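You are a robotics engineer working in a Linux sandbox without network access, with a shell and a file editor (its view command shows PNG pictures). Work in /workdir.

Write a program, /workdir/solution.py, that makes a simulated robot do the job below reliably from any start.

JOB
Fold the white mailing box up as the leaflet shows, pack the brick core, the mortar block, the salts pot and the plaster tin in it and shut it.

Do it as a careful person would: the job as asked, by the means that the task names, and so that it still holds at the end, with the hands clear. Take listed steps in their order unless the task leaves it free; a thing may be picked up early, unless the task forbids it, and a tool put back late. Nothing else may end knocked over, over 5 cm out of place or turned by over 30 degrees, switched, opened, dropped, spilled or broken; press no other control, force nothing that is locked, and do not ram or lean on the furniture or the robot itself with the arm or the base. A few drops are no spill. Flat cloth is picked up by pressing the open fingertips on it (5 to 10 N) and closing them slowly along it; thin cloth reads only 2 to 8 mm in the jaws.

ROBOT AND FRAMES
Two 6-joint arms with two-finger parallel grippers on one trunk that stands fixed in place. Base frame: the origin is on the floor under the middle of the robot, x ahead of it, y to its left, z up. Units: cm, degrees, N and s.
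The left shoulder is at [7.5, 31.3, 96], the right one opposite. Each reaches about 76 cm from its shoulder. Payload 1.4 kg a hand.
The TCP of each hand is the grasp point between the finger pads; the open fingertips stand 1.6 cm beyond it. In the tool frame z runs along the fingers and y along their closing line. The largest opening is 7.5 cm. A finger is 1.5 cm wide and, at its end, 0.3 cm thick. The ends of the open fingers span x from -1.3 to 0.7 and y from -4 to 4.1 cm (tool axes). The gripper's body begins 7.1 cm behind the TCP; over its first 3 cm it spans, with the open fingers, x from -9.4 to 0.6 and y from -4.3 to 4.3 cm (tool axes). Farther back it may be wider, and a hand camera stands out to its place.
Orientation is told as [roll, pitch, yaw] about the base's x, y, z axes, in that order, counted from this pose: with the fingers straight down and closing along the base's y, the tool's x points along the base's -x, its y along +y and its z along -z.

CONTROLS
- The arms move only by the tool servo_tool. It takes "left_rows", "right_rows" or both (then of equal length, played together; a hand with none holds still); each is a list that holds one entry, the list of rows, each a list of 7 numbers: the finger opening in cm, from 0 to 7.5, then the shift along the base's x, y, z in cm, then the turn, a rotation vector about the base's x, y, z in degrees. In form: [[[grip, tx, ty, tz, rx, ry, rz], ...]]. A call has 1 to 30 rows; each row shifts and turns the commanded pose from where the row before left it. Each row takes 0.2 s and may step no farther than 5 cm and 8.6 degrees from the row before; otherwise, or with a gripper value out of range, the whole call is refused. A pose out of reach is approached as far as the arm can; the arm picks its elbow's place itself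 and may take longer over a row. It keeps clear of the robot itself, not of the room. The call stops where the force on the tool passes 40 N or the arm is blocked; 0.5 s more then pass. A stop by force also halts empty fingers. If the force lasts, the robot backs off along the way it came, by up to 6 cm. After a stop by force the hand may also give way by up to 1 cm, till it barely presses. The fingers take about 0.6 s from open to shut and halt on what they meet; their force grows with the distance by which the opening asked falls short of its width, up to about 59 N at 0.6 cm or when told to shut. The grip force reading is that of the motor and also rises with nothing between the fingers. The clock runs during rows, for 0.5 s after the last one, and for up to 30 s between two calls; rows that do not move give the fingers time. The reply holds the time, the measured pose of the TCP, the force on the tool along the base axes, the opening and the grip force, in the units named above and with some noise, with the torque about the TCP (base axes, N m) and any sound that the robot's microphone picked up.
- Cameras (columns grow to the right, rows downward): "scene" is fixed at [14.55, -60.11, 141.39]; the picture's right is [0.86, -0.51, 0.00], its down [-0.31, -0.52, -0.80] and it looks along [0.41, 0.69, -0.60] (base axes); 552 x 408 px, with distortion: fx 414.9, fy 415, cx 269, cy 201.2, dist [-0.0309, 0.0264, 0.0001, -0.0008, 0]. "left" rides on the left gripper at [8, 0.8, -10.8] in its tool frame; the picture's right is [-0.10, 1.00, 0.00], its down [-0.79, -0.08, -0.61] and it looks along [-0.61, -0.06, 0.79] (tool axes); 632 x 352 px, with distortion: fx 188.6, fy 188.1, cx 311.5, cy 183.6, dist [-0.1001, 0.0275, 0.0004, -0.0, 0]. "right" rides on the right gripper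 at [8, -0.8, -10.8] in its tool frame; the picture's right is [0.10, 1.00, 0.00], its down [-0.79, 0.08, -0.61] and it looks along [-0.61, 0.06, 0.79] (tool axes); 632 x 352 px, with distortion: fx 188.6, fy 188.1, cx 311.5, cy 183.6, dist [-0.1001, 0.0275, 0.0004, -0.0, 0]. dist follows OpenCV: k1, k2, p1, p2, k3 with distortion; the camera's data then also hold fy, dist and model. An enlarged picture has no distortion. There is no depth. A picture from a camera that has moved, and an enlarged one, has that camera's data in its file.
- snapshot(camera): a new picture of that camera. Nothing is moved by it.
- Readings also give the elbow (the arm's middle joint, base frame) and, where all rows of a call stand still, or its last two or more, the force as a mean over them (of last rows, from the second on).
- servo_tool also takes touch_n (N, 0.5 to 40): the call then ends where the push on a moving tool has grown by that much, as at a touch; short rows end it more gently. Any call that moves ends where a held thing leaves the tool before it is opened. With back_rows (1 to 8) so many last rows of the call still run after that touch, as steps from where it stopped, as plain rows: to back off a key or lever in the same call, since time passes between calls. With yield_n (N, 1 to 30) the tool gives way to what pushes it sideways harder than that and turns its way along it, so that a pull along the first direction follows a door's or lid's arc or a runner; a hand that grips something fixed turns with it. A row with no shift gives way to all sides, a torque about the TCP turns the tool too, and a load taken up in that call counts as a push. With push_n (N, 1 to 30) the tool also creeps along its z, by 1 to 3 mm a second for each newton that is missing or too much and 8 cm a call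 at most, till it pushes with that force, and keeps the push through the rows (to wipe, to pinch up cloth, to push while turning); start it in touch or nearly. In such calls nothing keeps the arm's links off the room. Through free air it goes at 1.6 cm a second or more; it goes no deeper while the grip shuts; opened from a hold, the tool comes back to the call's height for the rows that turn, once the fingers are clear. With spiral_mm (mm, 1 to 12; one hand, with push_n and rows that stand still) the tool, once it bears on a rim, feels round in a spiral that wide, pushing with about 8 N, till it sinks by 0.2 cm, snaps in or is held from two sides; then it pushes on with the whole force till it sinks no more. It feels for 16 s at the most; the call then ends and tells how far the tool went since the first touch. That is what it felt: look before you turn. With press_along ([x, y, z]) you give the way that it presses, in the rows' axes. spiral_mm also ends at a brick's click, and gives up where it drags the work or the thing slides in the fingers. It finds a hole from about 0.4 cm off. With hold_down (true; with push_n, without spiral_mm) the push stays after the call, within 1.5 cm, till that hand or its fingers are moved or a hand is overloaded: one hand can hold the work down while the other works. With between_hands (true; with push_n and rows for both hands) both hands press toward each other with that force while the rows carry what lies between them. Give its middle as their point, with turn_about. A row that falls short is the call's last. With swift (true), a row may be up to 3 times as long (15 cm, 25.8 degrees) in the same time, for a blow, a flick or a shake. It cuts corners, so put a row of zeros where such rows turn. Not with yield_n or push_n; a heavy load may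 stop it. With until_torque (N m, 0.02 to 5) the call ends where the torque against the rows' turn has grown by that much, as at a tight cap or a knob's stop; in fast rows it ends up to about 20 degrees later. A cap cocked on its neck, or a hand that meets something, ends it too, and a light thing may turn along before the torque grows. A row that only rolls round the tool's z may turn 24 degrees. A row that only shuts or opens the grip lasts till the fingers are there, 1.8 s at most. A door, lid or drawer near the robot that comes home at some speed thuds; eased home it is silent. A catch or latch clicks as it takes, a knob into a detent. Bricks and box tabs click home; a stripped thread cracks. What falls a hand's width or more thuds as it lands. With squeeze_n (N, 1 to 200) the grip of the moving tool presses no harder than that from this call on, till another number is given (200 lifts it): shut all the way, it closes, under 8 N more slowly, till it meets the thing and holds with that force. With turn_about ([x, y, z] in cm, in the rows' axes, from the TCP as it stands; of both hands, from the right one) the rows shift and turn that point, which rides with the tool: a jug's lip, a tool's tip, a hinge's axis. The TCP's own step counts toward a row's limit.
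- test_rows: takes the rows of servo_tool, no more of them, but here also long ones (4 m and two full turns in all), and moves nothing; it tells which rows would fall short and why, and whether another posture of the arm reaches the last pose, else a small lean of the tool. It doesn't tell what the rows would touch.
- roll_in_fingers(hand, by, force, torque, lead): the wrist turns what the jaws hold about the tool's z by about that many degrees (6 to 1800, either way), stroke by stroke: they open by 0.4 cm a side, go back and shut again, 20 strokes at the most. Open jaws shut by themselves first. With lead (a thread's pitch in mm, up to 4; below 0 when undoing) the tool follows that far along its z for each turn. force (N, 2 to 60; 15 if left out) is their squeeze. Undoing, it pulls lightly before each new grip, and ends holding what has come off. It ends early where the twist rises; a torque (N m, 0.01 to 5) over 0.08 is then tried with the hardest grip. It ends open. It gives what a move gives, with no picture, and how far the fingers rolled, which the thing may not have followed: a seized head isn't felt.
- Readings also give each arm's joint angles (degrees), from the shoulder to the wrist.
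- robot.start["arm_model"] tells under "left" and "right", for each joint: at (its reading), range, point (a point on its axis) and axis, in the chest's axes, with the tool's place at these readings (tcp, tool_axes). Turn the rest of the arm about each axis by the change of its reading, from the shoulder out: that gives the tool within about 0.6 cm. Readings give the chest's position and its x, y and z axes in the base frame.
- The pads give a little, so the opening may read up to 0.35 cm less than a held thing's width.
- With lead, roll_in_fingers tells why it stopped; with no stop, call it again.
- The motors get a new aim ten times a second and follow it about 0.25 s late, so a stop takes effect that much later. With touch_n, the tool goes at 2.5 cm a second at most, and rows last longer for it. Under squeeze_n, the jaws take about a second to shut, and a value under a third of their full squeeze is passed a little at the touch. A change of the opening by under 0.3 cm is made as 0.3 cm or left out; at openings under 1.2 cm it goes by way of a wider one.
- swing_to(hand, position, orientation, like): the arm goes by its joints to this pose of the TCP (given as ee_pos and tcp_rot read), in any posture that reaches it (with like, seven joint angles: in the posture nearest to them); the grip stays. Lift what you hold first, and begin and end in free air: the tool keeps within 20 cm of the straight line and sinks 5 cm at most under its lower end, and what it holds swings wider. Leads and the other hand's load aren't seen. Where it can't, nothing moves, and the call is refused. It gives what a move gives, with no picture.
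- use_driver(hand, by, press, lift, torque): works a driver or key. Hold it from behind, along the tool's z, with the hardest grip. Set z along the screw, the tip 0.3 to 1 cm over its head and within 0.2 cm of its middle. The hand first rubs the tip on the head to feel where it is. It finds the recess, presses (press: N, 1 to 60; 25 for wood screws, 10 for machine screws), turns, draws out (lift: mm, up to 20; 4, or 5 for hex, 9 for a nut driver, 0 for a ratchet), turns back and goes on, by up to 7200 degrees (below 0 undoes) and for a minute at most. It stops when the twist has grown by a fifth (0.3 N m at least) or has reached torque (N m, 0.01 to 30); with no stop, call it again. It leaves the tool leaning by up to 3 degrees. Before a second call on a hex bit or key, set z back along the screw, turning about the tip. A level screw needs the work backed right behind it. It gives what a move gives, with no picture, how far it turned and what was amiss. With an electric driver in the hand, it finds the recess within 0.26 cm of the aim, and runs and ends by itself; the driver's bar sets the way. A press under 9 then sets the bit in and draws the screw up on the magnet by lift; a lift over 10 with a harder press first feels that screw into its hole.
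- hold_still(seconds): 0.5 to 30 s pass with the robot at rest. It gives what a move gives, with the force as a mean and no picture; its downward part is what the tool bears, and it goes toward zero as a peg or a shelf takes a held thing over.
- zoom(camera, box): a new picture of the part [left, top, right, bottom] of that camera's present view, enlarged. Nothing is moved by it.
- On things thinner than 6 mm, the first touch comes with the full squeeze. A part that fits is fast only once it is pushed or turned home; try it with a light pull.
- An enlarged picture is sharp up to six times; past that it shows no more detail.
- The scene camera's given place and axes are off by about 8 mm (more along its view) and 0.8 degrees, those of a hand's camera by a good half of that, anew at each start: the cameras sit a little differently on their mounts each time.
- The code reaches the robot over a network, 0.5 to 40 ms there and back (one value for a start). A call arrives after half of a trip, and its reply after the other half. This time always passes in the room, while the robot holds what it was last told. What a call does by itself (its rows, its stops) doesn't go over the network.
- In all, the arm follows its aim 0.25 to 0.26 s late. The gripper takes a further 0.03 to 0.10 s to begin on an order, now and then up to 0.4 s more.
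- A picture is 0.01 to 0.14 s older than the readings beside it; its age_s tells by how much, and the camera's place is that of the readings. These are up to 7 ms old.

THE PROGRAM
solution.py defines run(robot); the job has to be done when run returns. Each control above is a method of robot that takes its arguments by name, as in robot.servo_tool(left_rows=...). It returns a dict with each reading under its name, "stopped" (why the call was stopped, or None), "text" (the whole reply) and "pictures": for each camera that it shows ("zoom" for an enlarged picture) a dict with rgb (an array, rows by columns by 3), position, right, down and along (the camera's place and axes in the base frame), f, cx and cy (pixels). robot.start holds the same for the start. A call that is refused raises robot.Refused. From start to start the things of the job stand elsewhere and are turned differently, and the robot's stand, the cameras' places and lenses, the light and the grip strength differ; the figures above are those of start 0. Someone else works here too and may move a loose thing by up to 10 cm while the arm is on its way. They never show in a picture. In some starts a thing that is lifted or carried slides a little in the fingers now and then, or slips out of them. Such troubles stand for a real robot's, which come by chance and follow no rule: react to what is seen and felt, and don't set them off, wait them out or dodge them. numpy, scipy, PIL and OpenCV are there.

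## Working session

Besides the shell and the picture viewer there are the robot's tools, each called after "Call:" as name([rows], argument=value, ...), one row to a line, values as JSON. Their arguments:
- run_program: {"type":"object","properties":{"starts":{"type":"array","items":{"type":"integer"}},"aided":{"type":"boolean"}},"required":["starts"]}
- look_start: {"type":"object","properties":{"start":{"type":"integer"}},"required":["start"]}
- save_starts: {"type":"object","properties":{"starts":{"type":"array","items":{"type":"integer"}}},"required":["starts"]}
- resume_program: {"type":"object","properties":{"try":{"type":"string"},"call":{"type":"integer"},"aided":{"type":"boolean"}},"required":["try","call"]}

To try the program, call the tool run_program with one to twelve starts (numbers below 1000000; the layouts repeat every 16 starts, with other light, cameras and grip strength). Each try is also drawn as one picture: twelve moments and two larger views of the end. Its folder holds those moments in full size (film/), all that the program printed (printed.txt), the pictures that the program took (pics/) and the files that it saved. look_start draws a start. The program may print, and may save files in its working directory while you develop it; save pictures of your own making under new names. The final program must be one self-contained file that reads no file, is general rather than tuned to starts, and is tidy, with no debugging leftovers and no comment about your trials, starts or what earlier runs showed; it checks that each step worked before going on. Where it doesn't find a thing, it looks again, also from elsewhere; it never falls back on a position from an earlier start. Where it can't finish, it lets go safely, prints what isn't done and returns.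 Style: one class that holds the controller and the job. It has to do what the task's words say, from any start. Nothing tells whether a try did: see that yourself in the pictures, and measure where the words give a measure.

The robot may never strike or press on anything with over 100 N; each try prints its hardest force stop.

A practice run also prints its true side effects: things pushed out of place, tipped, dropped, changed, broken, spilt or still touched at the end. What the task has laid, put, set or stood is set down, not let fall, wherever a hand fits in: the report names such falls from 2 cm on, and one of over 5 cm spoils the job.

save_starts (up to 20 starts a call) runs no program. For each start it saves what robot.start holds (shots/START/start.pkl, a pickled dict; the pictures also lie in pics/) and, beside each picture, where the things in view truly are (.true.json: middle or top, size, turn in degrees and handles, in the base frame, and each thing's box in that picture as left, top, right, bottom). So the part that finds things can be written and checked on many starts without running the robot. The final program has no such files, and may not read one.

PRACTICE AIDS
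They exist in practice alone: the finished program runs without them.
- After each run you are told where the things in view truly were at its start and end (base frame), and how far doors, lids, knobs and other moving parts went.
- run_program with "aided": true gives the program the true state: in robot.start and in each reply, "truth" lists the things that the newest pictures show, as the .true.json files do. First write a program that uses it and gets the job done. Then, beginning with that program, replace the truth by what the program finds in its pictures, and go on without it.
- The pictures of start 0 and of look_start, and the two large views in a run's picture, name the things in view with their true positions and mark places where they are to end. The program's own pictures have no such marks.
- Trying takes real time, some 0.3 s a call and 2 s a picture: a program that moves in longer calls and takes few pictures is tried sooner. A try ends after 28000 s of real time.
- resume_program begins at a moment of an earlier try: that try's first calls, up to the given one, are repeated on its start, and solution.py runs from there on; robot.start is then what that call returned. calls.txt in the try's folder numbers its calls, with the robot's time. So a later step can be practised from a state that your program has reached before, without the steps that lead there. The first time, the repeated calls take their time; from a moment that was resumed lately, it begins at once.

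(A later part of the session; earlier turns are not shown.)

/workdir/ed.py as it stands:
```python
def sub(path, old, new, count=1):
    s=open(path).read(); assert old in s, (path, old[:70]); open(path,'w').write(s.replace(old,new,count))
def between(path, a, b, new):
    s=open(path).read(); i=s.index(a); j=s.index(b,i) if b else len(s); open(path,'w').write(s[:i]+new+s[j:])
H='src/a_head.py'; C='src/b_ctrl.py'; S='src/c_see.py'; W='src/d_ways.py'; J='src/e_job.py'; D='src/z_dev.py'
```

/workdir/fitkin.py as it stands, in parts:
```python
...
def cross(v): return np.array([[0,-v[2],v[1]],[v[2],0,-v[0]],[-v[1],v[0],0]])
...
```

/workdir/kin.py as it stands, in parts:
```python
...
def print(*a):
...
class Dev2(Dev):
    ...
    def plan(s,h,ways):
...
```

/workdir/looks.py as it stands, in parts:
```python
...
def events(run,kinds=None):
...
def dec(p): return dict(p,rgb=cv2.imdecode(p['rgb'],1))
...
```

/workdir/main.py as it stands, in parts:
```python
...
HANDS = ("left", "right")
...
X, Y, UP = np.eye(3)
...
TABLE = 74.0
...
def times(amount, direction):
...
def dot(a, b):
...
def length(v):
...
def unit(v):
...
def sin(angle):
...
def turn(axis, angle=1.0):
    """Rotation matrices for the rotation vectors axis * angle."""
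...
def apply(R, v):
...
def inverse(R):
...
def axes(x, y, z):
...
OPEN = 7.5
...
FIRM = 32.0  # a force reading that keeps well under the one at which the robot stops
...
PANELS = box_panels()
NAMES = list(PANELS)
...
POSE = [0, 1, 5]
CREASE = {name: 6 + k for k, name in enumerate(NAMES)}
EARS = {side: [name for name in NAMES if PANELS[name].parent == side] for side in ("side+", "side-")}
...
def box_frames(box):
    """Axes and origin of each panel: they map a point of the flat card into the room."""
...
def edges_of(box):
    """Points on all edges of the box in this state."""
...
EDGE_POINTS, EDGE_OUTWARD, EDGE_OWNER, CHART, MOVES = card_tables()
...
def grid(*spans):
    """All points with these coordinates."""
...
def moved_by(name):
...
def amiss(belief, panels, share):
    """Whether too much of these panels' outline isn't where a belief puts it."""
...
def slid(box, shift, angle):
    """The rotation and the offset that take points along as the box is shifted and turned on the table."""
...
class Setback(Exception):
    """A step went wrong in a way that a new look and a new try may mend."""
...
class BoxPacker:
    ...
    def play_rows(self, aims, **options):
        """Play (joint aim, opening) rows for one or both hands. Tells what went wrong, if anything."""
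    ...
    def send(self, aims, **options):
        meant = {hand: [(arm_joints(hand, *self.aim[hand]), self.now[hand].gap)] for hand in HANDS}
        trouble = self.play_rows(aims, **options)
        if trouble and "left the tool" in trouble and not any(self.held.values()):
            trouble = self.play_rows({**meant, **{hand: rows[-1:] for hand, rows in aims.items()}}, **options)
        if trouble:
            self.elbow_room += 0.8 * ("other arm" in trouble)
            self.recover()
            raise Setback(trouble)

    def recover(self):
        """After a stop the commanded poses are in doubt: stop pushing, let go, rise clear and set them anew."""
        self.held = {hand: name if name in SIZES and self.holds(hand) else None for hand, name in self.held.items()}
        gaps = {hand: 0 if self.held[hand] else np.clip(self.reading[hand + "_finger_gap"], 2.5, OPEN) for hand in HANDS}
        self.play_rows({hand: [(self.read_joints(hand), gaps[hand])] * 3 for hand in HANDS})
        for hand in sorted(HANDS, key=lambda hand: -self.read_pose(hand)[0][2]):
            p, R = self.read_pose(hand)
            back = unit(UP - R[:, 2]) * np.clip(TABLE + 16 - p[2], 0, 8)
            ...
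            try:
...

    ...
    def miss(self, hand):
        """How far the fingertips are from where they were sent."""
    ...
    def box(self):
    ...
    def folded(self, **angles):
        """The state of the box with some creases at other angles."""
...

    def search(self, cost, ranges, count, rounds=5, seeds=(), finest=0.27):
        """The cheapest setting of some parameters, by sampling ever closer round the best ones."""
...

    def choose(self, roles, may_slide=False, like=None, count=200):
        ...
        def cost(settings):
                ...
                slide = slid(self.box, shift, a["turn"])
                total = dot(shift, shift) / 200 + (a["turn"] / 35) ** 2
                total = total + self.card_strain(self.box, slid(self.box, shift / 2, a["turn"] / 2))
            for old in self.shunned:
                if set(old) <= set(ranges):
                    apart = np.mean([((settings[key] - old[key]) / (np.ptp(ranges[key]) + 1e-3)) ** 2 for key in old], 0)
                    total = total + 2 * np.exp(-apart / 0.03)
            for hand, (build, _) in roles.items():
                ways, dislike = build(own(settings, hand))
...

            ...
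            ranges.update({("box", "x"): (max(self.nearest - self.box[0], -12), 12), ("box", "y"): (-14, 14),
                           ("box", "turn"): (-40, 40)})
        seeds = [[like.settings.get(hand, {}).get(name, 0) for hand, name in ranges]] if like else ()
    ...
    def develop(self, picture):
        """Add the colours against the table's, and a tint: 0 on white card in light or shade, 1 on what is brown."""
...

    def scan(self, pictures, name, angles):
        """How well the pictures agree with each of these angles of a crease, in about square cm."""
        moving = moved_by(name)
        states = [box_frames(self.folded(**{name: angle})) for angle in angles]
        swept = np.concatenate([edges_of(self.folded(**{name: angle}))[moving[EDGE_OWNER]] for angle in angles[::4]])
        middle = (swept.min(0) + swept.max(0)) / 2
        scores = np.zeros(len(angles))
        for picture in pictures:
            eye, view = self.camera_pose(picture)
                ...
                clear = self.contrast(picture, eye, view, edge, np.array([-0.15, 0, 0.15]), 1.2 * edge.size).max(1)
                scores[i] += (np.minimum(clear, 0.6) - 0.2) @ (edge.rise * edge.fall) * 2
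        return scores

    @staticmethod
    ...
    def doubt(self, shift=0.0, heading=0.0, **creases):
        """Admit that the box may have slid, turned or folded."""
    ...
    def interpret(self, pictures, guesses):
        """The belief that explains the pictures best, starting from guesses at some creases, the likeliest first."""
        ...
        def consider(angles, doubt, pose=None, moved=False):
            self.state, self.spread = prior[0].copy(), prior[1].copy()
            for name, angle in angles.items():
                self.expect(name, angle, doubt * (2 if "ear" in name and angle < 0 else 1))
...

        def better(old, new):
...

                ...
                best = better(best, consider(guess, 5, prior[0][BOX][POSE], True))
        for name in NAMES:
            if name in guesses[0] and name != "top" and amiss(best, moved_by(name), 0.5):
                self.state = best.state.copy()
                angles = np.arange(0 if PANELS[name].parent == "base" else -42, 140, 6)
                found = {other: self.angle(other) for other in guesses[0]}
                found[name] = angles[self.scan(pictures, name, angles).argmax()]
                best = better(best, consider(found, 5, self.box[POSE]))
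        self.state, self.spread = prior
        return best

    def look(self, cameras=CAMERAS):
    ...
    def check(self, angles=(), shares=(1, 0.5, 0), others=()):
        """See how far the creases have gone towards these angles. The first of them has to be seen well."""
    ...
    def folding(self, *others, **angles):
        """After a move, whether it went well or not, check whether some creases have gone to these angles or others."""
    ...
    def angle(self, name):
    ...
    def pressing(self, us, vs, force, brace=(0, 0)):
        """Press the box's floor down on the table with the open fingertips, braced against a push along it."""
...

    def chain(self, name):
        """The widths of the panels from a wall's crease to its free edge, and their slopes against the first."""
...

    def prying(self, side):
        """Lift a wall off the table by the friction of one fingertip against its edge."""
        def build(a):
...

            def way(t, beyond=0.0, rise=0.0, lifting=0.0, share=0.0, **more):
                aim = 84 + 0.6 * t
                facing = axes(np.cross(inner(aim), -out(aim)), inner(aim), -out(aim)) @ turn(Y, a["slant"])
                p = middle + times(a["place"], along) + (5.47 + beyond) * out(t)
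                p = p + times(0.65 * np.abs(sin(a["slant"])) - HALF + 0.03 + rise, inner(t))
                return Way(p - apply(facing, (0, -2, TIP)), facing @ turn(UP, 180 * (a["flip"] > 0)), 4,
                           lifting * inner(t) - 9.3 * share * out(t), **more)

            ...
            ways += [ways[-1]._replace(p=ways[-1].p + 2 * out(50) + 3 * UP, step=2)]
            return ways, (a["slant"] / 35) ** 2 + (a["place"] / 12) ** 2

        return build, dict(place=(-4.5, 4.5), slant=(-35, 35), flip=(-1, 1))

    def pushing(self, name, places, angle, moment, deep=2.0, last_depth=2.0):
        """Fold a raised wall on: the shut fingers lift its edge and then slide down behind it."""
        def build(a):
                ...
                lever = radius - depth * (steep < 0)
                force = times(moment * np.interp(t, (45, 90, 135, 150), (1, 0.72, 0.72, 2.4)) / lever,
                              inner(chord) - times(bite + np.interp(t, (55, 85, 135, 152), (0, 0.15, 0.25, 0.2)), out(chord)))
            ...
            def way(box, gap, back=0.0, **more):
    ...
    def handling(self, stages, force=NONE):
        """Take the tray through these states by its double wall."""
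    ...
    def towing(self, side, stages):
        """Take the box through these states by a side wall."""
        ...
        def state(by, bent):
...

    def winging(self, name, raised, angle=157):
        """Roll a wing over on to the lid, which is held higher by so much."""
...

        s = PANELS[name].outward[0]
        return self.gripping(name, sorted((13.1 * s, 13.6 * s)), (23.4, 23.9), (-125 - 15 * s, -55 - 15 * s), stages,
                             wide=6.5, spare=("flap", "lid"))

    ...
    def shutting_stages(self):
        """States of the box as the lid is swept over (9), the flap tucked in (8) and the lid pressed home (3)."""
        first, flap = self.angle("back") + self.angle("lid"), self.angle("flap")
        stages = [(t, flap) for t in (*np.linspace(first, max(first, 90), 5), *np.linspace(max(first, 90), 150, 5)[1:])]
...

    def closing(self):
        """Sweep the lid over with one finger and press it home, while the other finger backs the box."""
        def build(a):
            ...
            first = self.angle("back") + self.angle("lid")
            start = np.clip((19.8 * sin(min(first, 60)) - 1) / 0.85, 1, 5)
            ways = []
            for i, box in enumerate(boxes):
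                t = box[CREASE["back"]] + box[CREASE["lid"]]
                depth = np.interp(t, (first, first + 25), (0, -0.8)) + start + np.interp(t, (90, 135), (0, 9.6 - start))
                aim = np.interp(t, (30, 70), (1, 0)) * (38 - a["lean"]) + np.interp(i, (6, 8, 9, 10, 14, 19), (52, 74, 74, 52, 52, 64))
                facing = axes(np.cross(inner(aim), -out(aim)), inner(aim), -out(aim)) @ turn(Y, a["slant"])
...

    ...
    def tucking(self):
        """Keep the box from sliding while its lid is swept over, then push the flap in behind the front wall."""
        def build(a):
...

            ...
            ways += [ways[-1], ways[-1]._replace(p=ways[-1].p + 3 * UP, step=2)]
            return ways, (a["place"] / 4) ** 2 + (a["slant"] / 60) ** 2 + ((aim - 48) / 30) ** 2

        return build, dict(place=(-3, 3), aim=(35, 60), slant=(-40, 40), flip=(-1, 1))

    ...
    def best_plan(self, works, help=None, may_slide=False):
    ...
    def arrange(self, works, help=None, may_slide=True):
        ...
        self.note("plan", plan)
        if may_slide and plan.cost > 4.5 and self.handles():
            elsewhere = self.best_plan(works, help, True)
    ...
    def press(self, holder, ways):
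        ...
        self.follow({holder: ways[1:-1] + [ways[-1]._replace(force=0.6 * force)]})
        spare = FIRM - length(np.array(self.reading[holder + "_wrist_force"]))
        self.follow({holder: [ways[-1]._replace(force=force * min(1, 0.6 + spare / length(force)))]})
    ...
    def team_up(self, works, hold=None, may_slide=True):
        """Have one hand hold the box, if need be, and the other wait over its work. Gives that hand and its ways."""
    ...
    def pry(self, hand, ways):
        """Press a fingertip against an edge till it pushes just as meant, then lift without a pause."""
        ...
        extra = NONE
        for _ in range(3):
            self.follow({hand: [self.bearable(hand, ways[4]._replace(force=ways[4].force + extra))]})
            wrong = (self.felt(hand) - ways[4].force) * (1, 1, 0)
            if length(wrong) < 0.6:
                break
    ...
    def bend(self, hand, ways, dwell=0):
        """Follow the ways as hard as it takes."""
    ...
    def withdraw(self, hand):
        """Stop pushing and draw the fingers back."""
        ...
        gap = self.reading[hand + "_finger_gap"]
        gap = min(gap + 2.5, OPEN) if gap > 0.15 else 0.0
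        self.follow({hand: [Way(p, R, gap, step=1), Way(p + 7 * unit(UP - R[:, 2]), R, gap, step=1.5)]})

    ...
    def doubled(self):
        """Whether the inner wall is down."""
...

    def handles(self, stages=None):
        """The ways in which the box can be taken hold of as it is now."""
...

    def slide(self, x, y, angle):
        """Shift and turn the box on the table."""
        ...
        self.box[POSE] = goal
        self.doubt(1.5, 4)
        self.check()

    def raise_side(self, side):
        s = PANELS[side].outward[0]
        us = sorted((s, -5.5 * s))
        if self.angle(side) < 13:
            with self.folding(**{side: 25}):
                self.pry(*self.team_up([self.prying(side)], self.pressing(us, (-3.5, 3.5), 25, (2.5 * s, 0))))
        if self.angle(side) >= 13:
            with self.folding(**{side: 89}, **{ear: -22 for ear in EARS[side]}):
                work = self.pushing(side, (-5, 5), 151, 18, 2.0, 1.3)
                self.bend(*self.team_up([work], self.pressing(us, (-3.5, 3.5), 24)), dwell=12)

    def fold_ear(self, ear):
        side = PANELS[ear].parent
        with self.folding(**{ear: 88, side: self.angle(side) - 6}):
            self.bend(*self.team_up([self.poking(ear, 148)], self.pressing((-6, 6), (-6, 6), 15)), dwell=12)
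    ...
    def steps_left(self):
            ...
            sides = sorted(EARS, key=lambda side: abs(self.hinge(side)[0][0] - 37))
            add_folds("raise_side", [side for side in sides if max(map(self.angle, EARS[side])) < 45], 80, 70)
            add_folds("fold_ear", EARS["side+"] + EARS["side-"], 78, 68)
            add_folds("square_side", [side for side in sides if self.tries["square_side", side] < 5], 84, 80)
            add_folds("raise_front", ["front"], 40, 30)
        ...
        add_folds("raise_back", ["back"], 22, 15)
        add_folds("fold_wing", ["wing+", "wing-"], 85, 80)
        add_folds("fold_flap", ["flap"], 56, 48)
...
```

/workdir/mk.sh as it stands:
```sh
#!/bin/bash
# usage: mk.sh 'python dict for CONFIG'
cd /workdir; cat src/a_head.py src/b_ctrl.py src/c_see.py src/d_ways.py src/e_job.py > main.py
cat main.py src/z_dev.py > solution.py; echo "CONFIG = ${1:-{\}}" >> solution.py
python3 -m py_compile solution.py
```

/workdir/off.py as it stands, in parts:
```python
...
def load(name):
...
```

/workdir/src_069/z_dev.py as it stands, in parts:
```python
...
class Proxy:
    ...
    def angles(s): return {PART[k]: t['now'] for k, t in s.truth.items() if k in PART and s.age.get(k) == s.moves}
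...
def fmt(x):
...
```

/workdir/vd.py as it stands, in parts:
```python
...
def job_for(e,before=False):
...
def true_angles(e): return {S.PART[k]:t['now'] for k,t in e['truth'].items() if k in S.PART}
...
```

```bash
cd /workdir && cat > _e2.py <<'EOF'
from ed import *
# --- sides
sub(W, "np.interp(t, (45, 90, 135, 150), (1, 0.72, 0.72, 2.4))", "np.interp(t, (45, 90, 135, 155), (1, 0.72, 0.72, 3.2))")
between(J, "    def raise_side(self, side):", "    def fold_ear(self", '''    def raise_side(self, side):
        s = PANELS[side].outward[0]
        us = sorted((s, -5.5 * s))
        if self.angle(side) < 13:
            harder = 0.6 * min(self.tries["raise_side", side] - 1, 3)
            with self.folding(**{side: 25}):
                hold = self.pressing(us, (-3.5, 3.5), 25, ((2.5 + harder) * s, 0))
                self.pry(*self.team_up([self.prying(side, 9.3 + harder)], hold))
        if self.angle(side) >= 13:
            with self.folding(**{side: 91}, **{ear: -25 for ear in EARS[side]}):
                work = self.pushing(side, (-5, 5), 153 if self.angle(side) < 70 else 157, 18, 2.0, 1.3)
                self.bend(*self.team_up([work], self.pressing(us, (-3.5, 3.5), 24)), dwell=12)

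''')
sub(J, "< 45], 80, 70)", "< 45], 87, 70)")
sub(J, '''side] < 5], 84, 80)''', '''side] < 5], 86, 80)''')
sub(J, '''["wing+", "wing-"], 85, 80)''', '''["wing+", "wing-"], 91, 84)''')
# --- pry
sub(W, "def prying(self, side):", "def prying(self, side, push):")
sub(W, "lifting * inner(t) - 9.3 * share * out(t)", "lifting * inner(t) - push * share * out(t)")
sub(W, '''return ways, (a["slant"] / 35) ** 2 + (a["place"] / 12) ** 2

        return build, dict(place=(-4.5, 4.5), slant=(-35, 35), flip=(-1, 1))''', '''return ways, (a["slant"] / 24) ** 2 + (a["place"] / 12) ** 2

        return build, dict(place=(-4.5, 4.5), slant=(-29, 29), flip=(-1, 1))''')
sub(W, '''    def chain(self, name):''', '''    def dragging(self, stages):
        """Take the flat card through these states with the open fingertips. It goes two thirds as far as they do."""
        press, ranges = self.pressing((-3, 3), (1, 7), 5.5)

        def build(a):
            (hover, close, down), dislike = press(dict(a, effort=1))
            boxes = stages()
            shifts = [1.5 * (box[:3] - boxes[0][:3]) for box in boxes[1:]]
            pull = down.force + 2.5 * unit(shifts[-1])
            ways = [down._replace(p=down.p + shift, force=pull, step=1, box=box) for shift, box in zip(shifts, boxes[1:])]
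            ways += [way._replace(p=way.p + shifts[-1], box=boxes[-1]) for way in (down, close._replace(step=0.5), hover)]
            return [hover, close, down] + ways, dislike

        return build, {name: span for name, span in ranges.items() if name != "effort"}

    def chain(self, name):''')
between(J, "    def handles(self, stages=None):", "    def slide(self", '''    def flat(self):
        """Whether no wall stands that the box can be taken by."""
        return max(map(self.angle, EARS)) <= 55

    def handles(self, stages):
        """The ways in which the box can be taken through these states."""
        if self.doubled():
            return [self.handling(stages)]
        return [self.towing(side, stages) for side in EARS if self.angle(side) > 55] or [self.dragging(stages)]

''')
sub(J, "if may_slide and plan.cost > 4.5 and self.handles():", "if may_slide and plan.cost > 4.5:")
sub(J, '''        self.doubt(1.5, 4)
        self.check()
''', '''        self.doubt(1.5 + self.flat(), 4)
        self.check()
''')
sub(C, '''("box", "turn"): (-40, 40)})''', '''("box", "turn"): (0, 0) if self.flat() else (-40, 40)})''')
sub(C, '''            for old in self.shunned:
                if set(old) <= set(ranges):
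                    apart = np.mean([((settings[key] - old[key]) / (np.ptp(ranges[key]) + 1e-3)) ** 2 for key in old], 0)
                    total = total + 2 * np.exp(-apart / 0.03)
''', '''            apart = [np.mean([((settings[key] - old[key]) / (np.ptp(ranges[key]) + 1e-3)) ** 2 for key in old], 0)
                     for old in self.shunned if set(old) <= set(ranges)]
            if apart:
                total = total + 2 * np.exp(-np.min(apart, 0) / 0.03)
''')
# --- samples
sub(C, '''                total = dot(shift, shift) / 200 + (a["turn"] / 35) ** 2
''', '''                total = dot(shift, shift) / 200 + (a["turn"] / 35) ** 2 + 1.5 * self.shove(shift, a["turn"])
''')
sub(C, '''    def search(self, cost''', '''    def shove(self, shift, angle):
        """How far the card would push into the room round the loose samples as the box is shifted and turned."""
        edges, around = edges_of(self.box), turn(UP, np.arange(0, 360, 15)) @ X
        extent = (edges[edges[:, 2] < TABLE + 3.3] @ around.T).max(0)
        shares = np.linspace(0, 1, 9)[:, None]
        R, offset = slid(self.box, times(shares, shift), shares * angle)
        apart = [(apply(inverse(R), place - offset) @ around.T - extent).max(-1) for place in self.places.values()]
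        return sum(np.maximum(np.minimum(each[0], 3.6) - each.min(0), 0) for each in apart)

    def search(self, cost''')
# --- snags
sub(C, '''        if trouble and "left the tool" in trouble and not any(self.held.values()):
            trouble = self.play_rows({**meant, **{hand: rows[-1:] for hand, rows in aims.items()}}, **options)
''', '''        for _ in range(3):
            if trouble and "left the tool" in trouble and not any(self.held.values()):
                trouble = self.play_rows({**meant, **{hand: rows[-1:] for hand, rows in aims.items()}}, **options)
''')
sub(C, '''        gaps = {hand: 0 if self.held[hand] else np.clip(self.reading[hand + "_finger_gap"], 2.5, OPEN) for hand in HANDS}
''', '''        gaps = {hand: 0 if self.held[hand] else OPEN if self.reading[hand + "_finger_gap"] > 0.5 else 2.5 for hand in HANDS}
''')
sub(J, '''        gap = min(gap + 2.5, OPEN) if gap > 0.15 else 0.0
''', '''        gap = OPEN if gap > 0.5 else 2.5 if gap > 0.15 else 0.0
''')
sub(J, '''        spare = FIRM - length(''', '''        if self.miss(holder)[2] > 1.3:
            self.withdraw(holder)
            raise Setback("the holding hand has landed on something else")
        spare = FIRM - length(''')
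# --- wings and lid
sub(W, "def winging(self, name, raised, angle=157):", "def winging(self, name, raised, angle=160):")
sub(W, "sorted((13.1 * s, 13.6 * s))", "sorted((13.6 * s, 13.9 * s))")
sub(W, '''((aim - 48) / 30) ** 2

        return build, dict(place=(-3, 3), aim=(35, 60),''', '''((aim - 63) / 15) ** 2

        return build, dict(place=(-3, 3), aim=(55, 68),''')
between(W, '''        first, flap = self.angle("back") + self.angle("lid"), self.angle("flap")''', "    def closing(self):", '''        back, lid, flap = map(self.angle, ("back", "lid", "flap"))
        stages = [(t, lid, flap) for t in np.linspace(back, 90, 5)]
        stages += [(90, t, flap) for t in (*np.linspace(lid, 60, 5)[1:], 60, 60, 60)]
        stages += [(90, *stage) for stage in ((60, flap + 15), (59, 100), (60, 116), (69, 114), (77, 110))]
        stages += [(90, 80, 96), (90, 86, 92), (90, 91, 90)]
        return [self.folded(back=back, lid=lid, flap=flap) for back, lid, flap in stages]

''')
sub(W, '''            start = np.clip((19.8 * sin(min(first, 60)) - 1) / 0.85, 1, 5)
''', '''            # A lid whose crease is bent already is pushed lower down, or it would come over before the back wall.
            bent = self.angle("lid") > 10
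            start = 10.5 if bent else np.clip((19.8 * sin(min(first, 60)) - 1) / 0.85, 1, 5)
''')
sub(W, '''start + np.interp(t, (90, 135), (0, 9.6 - start))
''', '''np.interp(i, (4, 7), (start, 9.6))
''')
sub(W, '''                facing = axes(np.cross(inner(aim), -out(aim)), inner(aim), -out(aim)) @ turn(Y, a["slant"])
                touching = np.maximum(t, aim + 11)
''', '''                aim = np.minimum(aim, t - 38) if bent else aim
                facing = axes(np.cross(inner(aim), -out(aim)), inner(aim), -out(aim)) @ turn(Y, a["slant"])
                touching = np.maximum(t, aim + 11)
''')
# --- scan
sub(S, '''    def scan(self, pictures, name, angles):
        """How well the pictures agree with each of these angles of a crease, in about square cm."""
        moving = moved_by(name)
        states = [box_frames(self.folded(**{name: angle})) for angle in angles]
        swept = np.concatenate([edges_of(self.folded(**{name: angle}))[moving[EDGE_OWNER]] for angle in angles[::4]])
        middle = (swept.min(0) + swept.max(0)) / 2
        scores = np.zeros(len(angles))
''', '''    def scan(self, pictures, options):
        """Of these settings of some creases, the one at which the card covers what is white and shows its cut edges."""
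        moving = np.any([moved_by(name) for name in options[0]], 0)
        states = [box_frames(self.folded(**angles)) for angles in options]
        swept = np.concatenate([edges_of(self.folded(**angles))[moving[EDGE_OWNER]] for angles in options[::4]])
        middle = (swept.min(0) + swept.max(0)) / 2
        scores = np.zeros(len(options))
''')
sub(S, '''@ (edge.rise * edge.fall) * 2
        return scores
''', '''@ (edge.rise * edge.fall) * 2
        return options[scores.argmax()]
''')
between(S, '''        for name in NAMES:
            if name in guesses[0] and name != "top"''', "        self.state, self.spread = prior\n", '''        for name in NAMES:
            # An open lid isn't missed in the outline of a shut box, so it is always looked for.
            if name in guesses[0] and name != "top" and (name == "lid" or amiss(best, moved_by(name), 0.5)):
                self.state = best.state.copy()
                options = [{name: angle} for angle in range(0 if PANELS[name].parent == "base" else -42, 140, 6)]
                if name == "lid":
                    options = [dict(back=back, lid=lid) for back, lid in grid(range(8, 90, 16), range(0, 95, 13))]
                found = {other: self.angle(other) for other in guesses[0]}
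                best = better(best, consider({**found, **self.scan(pictures, options)}, 5 + 3 * (name == "lid"), self.box[POSE]))
''')
EOF
python3 _e2.py && ./mk.sh && cat off.py && cat vd.py | head -40; ls *.py
```

```text
"""offline helpers: load a pickled job state"""
import os; os.environ['OMP_NUM_THREADS']=os.environ['OPENBLAS_NUM_THREADS']='1'
import sys,pickle,importlib.util,numpy as np
sp=importlib.util.spec_from_file_location('sol','/workdir/solution.py'); S=importlib.util.module_from_spec(sp); sys.modules['sol']=S; sp.loader.exec_module(S)
class R: calls=0
def load(name):
    calls,D,first,start=pickle.load(open(f'/workdir/runs/{name}.pkl','rb'))
    j=S.Dev.__new__(S.Dev); j.__dict__.update(D); j.robot=R(); j.robot.start=start; j.shunned=[]; j.tried=[]; return j
def why(j,plan):
    balls=[]
    for h,(b,_) in plan.roles.items():
        ways,dis=b(plan.settings[h]); c=[float(j.judge(h,[w],1)[0][0]) for w in ways]
        qs=np.array([j.joints_for(h,w.p,w.R,w.force)[1] for w in ways]); play=np.minimum(qs-S.LOWEST,S.HIGHEST-qs).min(0)
        print('  ',h,'dislike %.1f'%float(dis),'strain',np.round(c,1),'play',np.round(play)); balls.append(j.judge(h,ways,1)[1])
    if len(balls)==2: print('   crowd',np.round(j.crowding(balls[0],balls[1][:,:,-1:])[0],1))
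"""vision dev helpers"""
import os; os.environ['OMP_NUM_THREADS']=os.environ['OPENBLAS_NUM_THREADS']='1'
from off import S
from looks import *
cv2.setNumThreads(1)
def job_for(e,before=False):
    j=S.BoxPacker.__new__(S.BoxPacker); j.camera_mount=e['mount']; j.state,j.spread=(x.copy() for x in (e['before'] if before else (e['state'],e['spread'])))
    j.places,j.packed,j.headings={},dict(e['packed']),{}; j.held={h:None for h in S.HANDS}; j.random=np.random.default_rng(0); j.clicks=0
    j.leaflet=(np.eye(3),100*S.X); j.table_hue={}; j.nearest=20; return j
def true_angles(e): return {S.PART[k]:t['now'] for k,t in e['truth'].items() if k in S.PART}
def rays_of(j,p,step=2):
    h,w=p['rgb'].shape[:2]; px=np.stack(np.mgrid[:h:step,:w:step][::-1],-1).astype(float)
    K=np.array([[p['f'],0,p['cx']],[0,p.get('fy',p['f']),p['cy']],[0,0,1]])
    xy=cv2.undistortPoints(px.reshape(-1,1,2),K,np.array(p.get('dist',np.zeros(5)),float)).reshape(px.shape)
    eye,view=j.camera_pose(p); return eye,S.unit(np.dstack([xy,np.ones(px.shape[:2])]))@view.T
def draw(j,p,box=None,col=(255,0,0),im=None):
    im=p['rgb'].copy() if im is None else im; eye,view=j.camera_pose(p); F=S.box_frames(j.box if box is None else box)
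    P=S.apply(F[0][S.EDGE_OWNER],S.EDGE_POINTS)+F[1][S.EDGE_OWNER]; vis=S.cast(F,eye,S.unit(P-eye))>S.length(P-eye)-0.5
    for x,y in S.project(p,eye,view,P[vis]):
        if abs(x)<2000 and abs(y)<2000: cv2.circle(im,(int(x*8),int(y*8)),8,col,-1,cv2.LINE_AA,3)
    return im
import glob,time
def runs(pat='06[3-6]_*'): return [r.split('/')[1] for r in sorted(glob.glob('runs/'+pat)) if os.path.exists(r+'/looks.pkl')]
def hues(r):
    H={}
    for e in events(r,('look',)):
        j=job_for(e); j.table_hue=H
        for p in e['pictures']:
            if p['camera'] not in H: j.develop(dec(p))
        if len(H)==3: break
    return H
def leaflet_of(r):
    st=int(r.split('start')[1])%16
    foot={0:(74,4),1:(69,9),2:(61,0),3:(74,2.5),4:(63,-6),5:(76,4),6:(75,4),7:(64.5,16),8:(60,0),9:(65,-4),10:(71,7),11:(69,23),12:(70,0),13:(66,5),14:(73,-7),15:(62,2)}[st]
    return np.eye(3),np.array([foot[0]-2,foot[1],74.])
def prepared(r,e,H,before=True):
    j=job_for(e,before); j.table_hue=H; j.leaflet=leaflet_of(r); j.nearest=LAY[int(r.split('start')[1])%16]-8
    P={p['camera']:j.develop(dec(p)) for p in e['pictures']}; j.photograph=lambda c,close=False: P[c]; j.P=P
    return j
LAY=[47,43,36,50,39,53,51,39,34,35,47,45,45,40,50,44]
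_a.py
_e1.py
_e2.py
costs.py
ed.py
exp.py
fake.py
fc2.py
fc3.py
fitcam.py
fitcol.py
fitkin.py
fo.py
fr.py
gapchk.py
hist.py
kin.py
lay.py
looks.py
main.py
mont.py
off.py
ov.py
plan.py
prysum.py
recs.py
rollseq.py
rollsum.py
sec.py
solution.py
study.py
t1.py
t_cal.py
t_chk.py
t_chk0.py
t_col.py
t_find.py
t_fit.py
t_hov.py
t_hov2.py
t_jolt.py
v1.py
v2.py
v3.py
vd.py
vis.py
wr.py
x_pry.py
```

```bash
cd /workdir && sed -i 's/calls,D,first,start=pickle/calls,D,start=pickle/' off.py && for r in 81 82 89 90 92 93; do grep -H "^== .* \(shut\|fold_wing\)" runs/069_start$r/log.txt | sed 's/runs.069_start//; s/.log.txt//' | cut -c1-50; grep -A2 "^== .* shut" runs/069_start$r/log.txt | grep "plan\|else" | cut -c1-170; done; cat t_chk.py | head -40
```

```text
81:== 17 fold_wing wing+ call 649 t=1064 cpu=231
81:== 18 fold_wing wing- call 681 t=1139 cpu=243
81:== 24 shut lid call 816 t=1387 cpu=292
81:== 25 shut lid AGAIN2 call 879 t=1462 cpu=302
81:== 29 shut lid AGAIN3 call 1003 t=1719 cpu=470
81:== 30 shut lid AGAIN4 call 1080 t=1828 cpu=502
81:== 31 shut lid AGAIN5 call 1101 t=1856 cpu=512
81:== 32 shut lid AGAIN6 call 1122 t=1885 cpu=524
81:== 33 shut lid AGAIN7 call 1130 t=1901 cpu=537
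81:== 34 shut lid AGAIN8 call 1153 t=1935 cpu=548
81:== 35 shut lid AGAIN9 call 1173 t=1970 cpu=560
81:== 36 shut lid AGAIN10 call 1194 t=1998 cpu=571
81:== 37 shut lid AGAIN11 call 1235 t=2076 cpu=619
 c816 plan 3.1 l{place:-0.3 slant:2.9 flip:0.62 lean:45} r{place:0.57 aim:44 slant:-19 flip:-0.43}
 c879 plan 0.9 l{place:-0.37 slant:2.6 flip:0.096 lean:35} r{place:-0.74 aim:37 slant:-21 flip:-0.86}
 c1003 plan 80.1 l{place:-4 slant:27 flip:-0.57 lean:40} r{place:1.8 aim:40 slant:4.2 flip:-0.32}
 c1003 else 2.1 l{place:-1.4 slant:30 flip:0.91 lean:52} r{place:2.1 aim:38 slant:1.3 flip:-0.99} SLIDE{x:-5.4 y:3.9 turn:19}
 c1080 plan 1.4 l{place:-2 slant:22 flip:0.9 lean:35} r{place:1.2 aim:35 slant:-6.1 flip:-0.0007}
 c1101 plan 1.8 l{place:0.44 slant:27 flip:0.069 lean:55} r{place:-1.7 aim:47 slant:-9 flip:-0.31}
 c1122 plan 2.1 l{place:-2.8 slant:30 flip:0.03 lean:39} r{place:-1.4 aim:51 slant:-0.32 flip:-0.32}
 c1130 plan 2.4 l{place:-4 slant:30 flip:0.55 lean:47} r{place:2.4 aim:40 slant:-5.2 flip:1}
 c1153 plan 2.6 l{place:-4 slant:30 flip:0.053 lean:39} r{place:-1.6 aim:35 slant:-0.62 flip:-1}
 c1173 plan 2.8 l{place:-4 slant:30 flip:0.96 lean:55} r{place:2.7 aim:48 slant:-6.4 flip:-1}
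 c1194 plan 6.8 l{place:-4 slant:30 flip:1 lean:35} r{place:1.8 aim:45 slant:-0.45 flip:-1}
 c1194 else 2.1 l{place:-0.67 slant:12 flip:1 lean:55} r{place:-2.3 aim:36 slant:-5.9 flip:-0.047} SLIDE{x:-7 y:4.5 turn:12}
82:== 13 fold_wing wing+ call 492 t=892 cpu=155
82:== 14 fold_wing wing- call 542 t=1005 cpu=210
82:== 20 shut lid call 683 t=1292 cpu=306
 c683 plan 2.9 l{place:0.067 slant:3.6 flip:0.37 lean:47} r{place:0.28 aim:44 slant:-3.5 flip:-0.94}
89:== 16 fold_wing wing+ call 601 t=1100 cpu=255
89:== 17 fold_wing wing- call 631 t=1173 cpu=268
89:== 23 shut lid call 756 t=1418 cpu=322
89:== 24 shut lid AGAIN2 call 807 t=1485 cpu=332
89:== 25 shut lid AGAIN3 call 868 t=1570 cpu=343
89:== 26 shut lid AGAIN4 call 948 t=1696 cpu=375
89:== 27 shut lid AGAIN5 call 1013 t=1798 cpu=419
 c756 plan 3.0 l{place:0.0071 slant:2.6 flip:0.15 lean:48} r{place:-0.21 aim:42 slant:-13 flip:-0.58}
 c807 plan 1.4 l{place:-2.1 slant:20 flip:0.68 lean:35} r{place:0.17 aim:50 slant:-18 flip:-0.71}
 c868 plan 67.5 l{place:-2.7 slant:30 flip:1 lean:45} r{place:-0.89 aim:57 slant:-33 flip:-0.84}
 c868 else 2.5 l{place:-0.58 slant:-5.7 flip:-0.85 lean:41} r{place:-1.4 aim:49 slant:-16 flip:-0.2} SLIDE{x:-9.6 y:4.4 turn:-1.9}
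 c948 plan 33.0 l{place:-1.9 slant:30 flip:1 lean:54} r{place:-0.32 aim:47 slant:-21 flip:-0.97}
 c948 else 3.3 l{place:-0.85 slant:7.6 flip:1 lean:53} r{place:0.93 aim:54 slant:-1 flip:-0.9} SLIDE{x:-7.2 y:0.85 turn:-12}
 c1013 plan 38.7 l{place:-1.9 slant:30 flip:1 lean:47} r{place:0.42 aim:38 slant:-26 flip:-1}
 c1013 else 2.4 l{place:-0.97 slant:24 flip:0.96 lean:47} r{place:2.8 aim:41 slant:-18 flip:-0.92} SLIDE{x:5.2 y:8.3 turn:2.1}
90:== 22 fold_wing wing+ call 832 t=1470 cpu=321
90:== 23 fold_wing wing- call 880 t=1576 cpu=379
90:== 29 shut lid call 1046 t=1876 cpu=440
 c1046 plan 3.8 r{place:-2.2 slant:-1.8 flip:-0.91 lean:43} l{place:1 aim:45 slant:30 flip:0.33}
92:== 13 fold_wing wing+ call 548 t=955 cpu=164
92:== 14 fold_wing wing- call 596 t=1074 cpu=222
92:== 20 shut lid call 740 t=1355 cpu=316
 c740 plan 3.0 l{place:0.26 slant:5.3 flip:1 lean:43} r{place:-0.51 aim:44 slant:-3.7 flip:-0.23}
93:== 13 fold_wing wing+ call 509 t=851 cpu=121
93:== 14 fold_wing wing- call 561 t=970 cpu=177
93:== 20 shut lid call 718 t=1267 cpu=272
 c718 plan 3.0 l{place:0.2 slant:2.6 flip:0.55 lean:48} r{place:0.066 aim:42 slant:-11 flip:-0.7}
from vd import *
from multiprocessing import Pool
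ALL=len(sys.argv)>2
def one(r):
    H=hues(r); out=[]; n=0; T0=time.process_time()
    for e in events(r,('check',)):
        j=prepared(r,e,H); n+=1; X=dict(e['expected']); TA=true_angles(e)
        locked=TA.get('top',0)>76 and TA['top']+TA['inner']>175 and TA['inner']<101
        if locked:
            for k,v in S.LOCKED.items(): j.expect(k,v,.7); X.pop(k,0)
        if 'lid' in X and X['lid']==0: X.pop('lid')
        if X.get('back') in (25,32): X['back']=30
        if X.get('front')==24: X['front']=29
        if X.get('top')==90: X={'front':90,'top':75,'inner':105}
        flat=S.box_frames(j.box)[0][:,2,2]>.995
        j.doubt(0.5,2,**{n:.5 if f else 2 for n,f in zip(S.NAMES[1:],flat[1:]) if not(locked and n in S.LOCKED)})
        G=[{k:s*v+(1-s)*j.angle(k) for k,v in X.items()} for s in ((1,.5,0) if X else (1,))]
        b=j.interpret(list(j.P.values()),G); j.state,j.spread=b[:2]
        ref=e['state'][S.BOX]; T=dict(e['angles']); sd=np.sqrt(np.diag(j.spread))[S.BOX]
        if 'top' in T and 'inner' in T: T['inner']+=T['top']-j.angle('top')
        T.pop('top',0)
        I=S.NAMES.index
        bad=[f"{S.SHORT[n]}:{j.angle(n):.0f}/{v:.0f}±{sd[S.CREASE[n]]:.0f}({b.hits[I(n)]}-{b.misses[I(n)]})" for n,v in T.items() if abs(j.angle(n)-v)>7]
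        uns=[f"?{S.SHORT[n]}" for n in list(X)[:1] if b.hits[S.moved_by(n)].sum()<15 or S.amiss(b,S.moved_by(n),.6)]
        dp=j.box[[0,1,5]]-ref[[0,1,5]]; far=(np.abs(dp)>(.5,.5,2)).any()
        if bad or far or ALL or b.misses.sum()>.6*b.hits.sum() or uns: out.append(f"{r[:3]}_{r[-2:]}:{e['call']} {','.join(S.SHORT[n] for n in X)[:10]} {b.hits.sum()}-{b.misses.sum()} {np.round(dp,1) if far else ''} {' '.join(bad+uns)}")
    return out+[f'   {r} {n} checks {time.process_time()-T0:.0f}s']
with Pool(2) as p:
    for o in p.imap(one,runs(sys.argv[1])): print('\n'.join(o))
```

```bash
cd /workdir && cat > _a.py <<'EOF'
from off import *
from multiprocessing import Pool
def shut(name):
    j=load(name); out=f"{name} b{j.angle('back'):.0f} l{j.angle('lid'):.0f} f{j.angle('flap'):.0f} at {j.box[0]:.0f},{j.box[1]:.0f},{j.box[5]:.0f}: "
    p=j.best_plan([j.closing()],j.tucking()); out+=S.fmt(p)
    if p.cost>4.5: out+='\n     else '+S.fmt(j.best_plan([j.closing()],j.tucking(),True))
    return out
def pry(a):
    name,side=a
    j=load(name); s=S.PANELS[side].outward[0]; us=sorted((s,-5.5*s)); out=f"{name} {side} at {j.box[0]:.0f},{j.box[1]:.0f},{j.box[5]:.0f}: "
    A=[j.prying(side,9.3)],j.pressing(us,(-3.5,3.5),25,(2.5*s,0))
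    p=j.best_plan(*A); out+=S.fmt(p)
    if p.cost>4.5:
        e=j.best_plan(*A,True); out+='\n     else '+S.fmt(e)
        goal=j.box[S.POSE]+list(e.slide.values())
        def stages():
            b=np.tile(j.box,(5,1)); b[:,S.POSE]=np.linspace(j.box[S.POSE],goal,5); return list(b)
        out+='\n     drag '+S.fmt(j.best_plan(j.handles(stages)))
    return out
with Pool(2) as P:
    for o in P.imap(shut,['069_start81/state24','069_start81/state25','069_start82/state20','069_start89/state23','069_start89/state24','069_start90/state29','069_start92/state20','069_start93/state20']): print(o)
    for o in P.imap(pry,[(f'069_start{n}/state1',s) for n in (85,86,83,88,90) for s in ('side+','side-')]): print(o)
EOF
time python3 _a.py
```

```text
069_start81/state24 b24 l-0 f73 at 48,-11,20: 3.4 l{place:0.13 slant:3.7 flip:1 lean:49} r{place:-0.31 aim:57 slant:-10 flip:-0.89}
069_start81/state25 b68 l59 f82 at 48,-11,21: 0.9 l{place:0.027 slant:0.89 flip:0.5 lean:43} r{place:-0.11 aim:58 slant:-16 flip:-0.34}
069_start82/state20 b32 l-1 f68 at 44,-13,4: 3.4 l{place:0.21 slant:4.7 flip:0.44 lean:46} r{place:-0.15 aim:59 slant:-9.1 flip:-0.74}
069_start89/state23 b25 l4 f66 at 46,-13,19: 3.4 l{place:0.14 slant:2.4 flip:0.83 lean:47} r{place:-0.3 aim:58 slant:-11 flip:-0.5}
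069_start89/state24 b61 l36 f75 at 48,-18,18: 1.8 l{place:-1.5 slant:11 flip:-0.21 lean:45} r{place:0.2 aim:55 slant:-10 flip:-0.28}
069_start90/state29 b29 l-2 f69 at 48,3,139: 4.3 r{place:-1.7 slant:-1 flip:-0.88 lean:41} l{place:0.96 aim:56 slant:25 flip:0.95}
069_start92/state20 b31 l2 f66 at 46,-12,7: 3.4 l{place:0.26 slant:3.4 flip:0.72 lean:47} r{place:-0.065 aim:57 slant:-1.7 flip:-0.25}
069_start93/state20 b29 l0 f69 at 49,-4,17: 3.4 l{place:-0.19 slant:2.6 flip:0.54 lean:47} r{place:-0.12 aim:58 slant:-14 flip:-0.81}
069_start85/state1 side+ at 53,8,18: 43.0 l{place:4.5 slant:29 flip:-1} r{u:-5.5 v:-3.3 heading:105 lean:-24 effort:0.85}
     else 4.0 l{place:4.4 slant:19 flip:-0.77} r{u:-5.5 v:-3.5 heading:146 lean:-0.32 effort:0.97} SLIDE{x:-8.9 y:0.41 turn:0}
     drag 0.0 l{u:-3 v:7 heading:-26 lean:-1.9}
069_start85/state1 side- at 53,8,18: 23.6 r{place:4.5 slant:29 flip:-0.1} l{u:0.58 v:3.5 heading:-110 lean:-24 effort:0.85}
     else 3.6 r{place:4.5 slant:22 flip:-0.33} l{u:5.1 v:3.4 heading:-20 lean:-0.51 effort:0.91} SLIDE{x:-7.9 y:-0.28 turn:0}
     drag 0.1 l{u:-2.5 v:6.8 heading:14 lean:-1.8}
069_start86/state1 side+ at 51,4,26: 21.2 l{place:4.5 slant:22 flip:-0.61} r{u:-5.5 v:-3.5 heading:122 lean:-25 effort:0.97}
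     else 5.3 l{place:4.4 slant:29 flip:0.64} r{u:0.11 v:-3.5 heading:94 lean:-39 effort:0.97} SLIDE{x:-7.4 y:-9.4 turn:0}
     drag 1.8 l{u:-2 v:6.9 heading:44 lean:-1.1}
069_start86/state1 side- at 51,4,26: 20.1 r{place:-4.5 slant:29 flip:-1} l{u:2.2 v:3.4 heading:-114 lean:-42 effort:0.81}
     else 2.5 r{place:4 slant:16 flip:-0.4} l{u:5.5 v:3.5 heading:2.7 lean:3.1 effort:1} SLIDE{x:-7.4 y:-0.97 turn:0}
     drag 1.8 l{u:-2.7 v:6.7 heading:-25 lean:-1.6}
069_start83/state1 side+ at 49,3,-30: 7.9 r{place:-4.5 slant:-29 flip:-0.39} l{u:-5.5 v:3.5 heading:54 lean:0.39 effort:1}
     else 3.2 r{place:-4.5 slant:-19 flip:-0.66} l{u:-5.5 v:3.4 heading:-73 lean:-23 effort:1} SLIDE{x:-3.3 y:-2.9 turn:0}
     drag 1.6 l{u:-3 v:1 heading:58 lean:-0.68}
069_start83/state1 side- at 49,3,-30: 7.6 l{place:2.8 slant:-12 flip:0.029} r{u:2.7 v:-3.4 heading:114 lean:-40 effort:0.8}
     else 3.3 l{place:-3.3 slant:-14 flip:0.57} r{u:1.3 v:-3.4 heading:133 lean:-36 effort:0.99} SLIDE{x:-5.3 y:-4.5 turn:0}
     drag 1.6 l{u:-3 v:2.9 heading:-121 lean:-1.6}
069_start88/state1 side+ at 35,-4,-3: 2.6 r{place:-4 slant:-6.5 flip:0.056} l{u:-5.4 v:1.3 heading:-75 lean:-16 effort:0.98}
069_start88/state1 side- at 35,-4,-3: 14.6 r{place:4.3 slant:11 flip:1} l{u:3.6 v:3.4 heading:-134 lean:-45 effort:0.94}
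     else 4.9 l{place:-4.1 slant:-25 flip:-0.93} r{u:2.8 v:-3.5 heading:129 lean:-32 effort:0.99} SLIDE{x:6.8 y:0.75 turn:0}
     drag 0.4 l{u:-3 v:6.5 heading:57 lean:0.43}
069_start90/state1 side+ at 47,11,148: 6.3 l{place:-2.9 slant:-13 flip:0.8} r{u:-1 v:3.5 heading:115 lean:-35 effort:0.8}
     else 2.6 l{place:-4.5 slant:-13 flip:0.61} r{u:-5.5 v:3.3 heading:9 lean:-0.095 effort:0.97} SLIDE{x:-6.9 y:-5.4 turn:0}
     drag 0.1 l{u:3 v:1.4 heading:-36 lean:-0.42}
069_start90/state1 side- at 47,11,148: 6.4 r{place:-4.5 slant:-29 flip:-0.42} l{u:5.5 v:0.12 heading:60 lean:0.16 effort:0.99}
     else 2.0 r{place:-4.4 slant:-12 flip:-0.78} l{u:5.5 v:-1.6 heading:66 lean:6.8 effort:0.97} SLIDE{x:-6.7 y:-4.6 turn:0}
     drag 0.1 l{u:3 v:1.1 heading:29 lean:-0.75}
real	1m34.167s
user	2m35.607s
sys	0m27.005s
```

```bash
cd /workdir && cat > _a.py <<'EOF'
from vd import *
from multiprocessing import Pool
def one(r):
    out=[]
    for e in events(r,('check',)):
        G=e['guesses']
        if 'lid' not in G[0]: continue
        j=job_for(e,True); j.table_hue=dict(e['hues']); j.leaflet=e['leaflet']; j.nearest=e['nearest']; j.clicks=e['clicks']
        P=[j.develop(dec(p)) for p in e['pictures']]
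        T0=time.process_time(); b=j.interpret(P,G); TA=true_angles(e); old=e['belief'][0][S.BOX]; new=b.state[S.BOX]
        f=lambda x:'/'.join('%.0f'%x[S.CREASE[n]] for n in ('back','lid','flap'))
        out.append(f"{r[-2:]}:{e['call']} true {'/'.join('%.0f'%TA.get(n,-1) for n in ('back','lid','flap'))} old {f(old)} {e['belief'][2].sum()}-{e['belief'][3].sum()} new {f(new)} {b.hits.sum()}-{b.misses.sum()} {time.process_time()-T0:.0f}s")
    return out
with Pool(2) as p:
    for o in p.imap(one,[f'069_start{n}' for n in (81,89,82,90,92,93)]): print('\n'.join(o))
EOF
time python3 _a.py
```

```text
81:879 true 71/55/-6 old 68/59/82 222-35 new 68/59/82 222-35 1s
81:902 true 56/53/-6 old 59/55/-18 271-72 new 59/55/-18 271-72 1s
81:1080 true 74/55/59 old 71/58/75 376-81 new 70/60/75 408-100 2s
81:1101 true 65/52/59 old 49/57/75 301-65 new 51/56/75 331-54 2s
81:1122 true 64/52/59 old 52/56/72 431-79 new 52/56/72 431-79 2s
81:1130 true 62/58/59 old 62/58/71 532-110 new 62/58/71 532-110 2s
81:1153 true 64/52/59 old 54/53/60 481-54 new 54/53/60 481-54 2s
81:1173 true 63/52/59 old 54/53/60 387-58 new 54/53/60 387-58 1s
81:1194 true 64/52/59 old 54/54/59 290-64 new 54/54/59 290-64 1s
81:1235 true 65/52/59 old 54/54/59 213-89 new 54/54/59 213-89 1s
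89:807 true 71/25/66 old 61/36/75 354-87 new 61/36/75 354-87 2s
89:868 true 68/20/64 old 45/25/86 319-81 new 49/20/86 358-96 2s
89:942 true 77/26/67 old 78/24/83 441-72 new 78/24/83 441-72 2s
89:948 true 45/19/66 old 46/18/72 507-113 new 46/18/72 507-113 1s
89:1013 true 61/21/66 old 56/28/72 475-137 new 56/28/72 474-138 2s
89:1076 true 12/39/56 old 98/81/84 527-198 new 98/81/84 527-198 1s
89:1081 true 5/39/56 old 98/82/87 570-176 new 21/15/83 576-130 1s
82:741 true 88/95/85 old 85/90/86 368-23 new 85/90/86 368-23 1s
82:746 true 88/95/85 old 88/93/86 385-20 new 88/93/86 385-20 1s
90:1105 true 88/95/85 old 87/94/86 313-28 new 87/94/86 313-28 1s
90:1110 true 88/95/85 old 88/94/86 535-79 new 88/94/86 535-79 1s
92:792 true 88/95/85 old 87/96/86 534-64 new 87/96/86 534-64 1s
92:797 true 88/95/85 old 86/95/86 498-65 new 86/95/86 498-65 1s
93:768 true 88/95/85 old 86/90/86 388-43 new 86/90/86 388-43 1s
93:773 true 88/95/85 old 86/89/86 393-49 new 86/89/86 393-49 1s
real	0m18.606s
user	0m32.881s
sys	0m0.795s
```

```bash
cd /workdir && ./mk.sh "{'tries':6}" && cp -r src src_073
```

```text
(no output)
```

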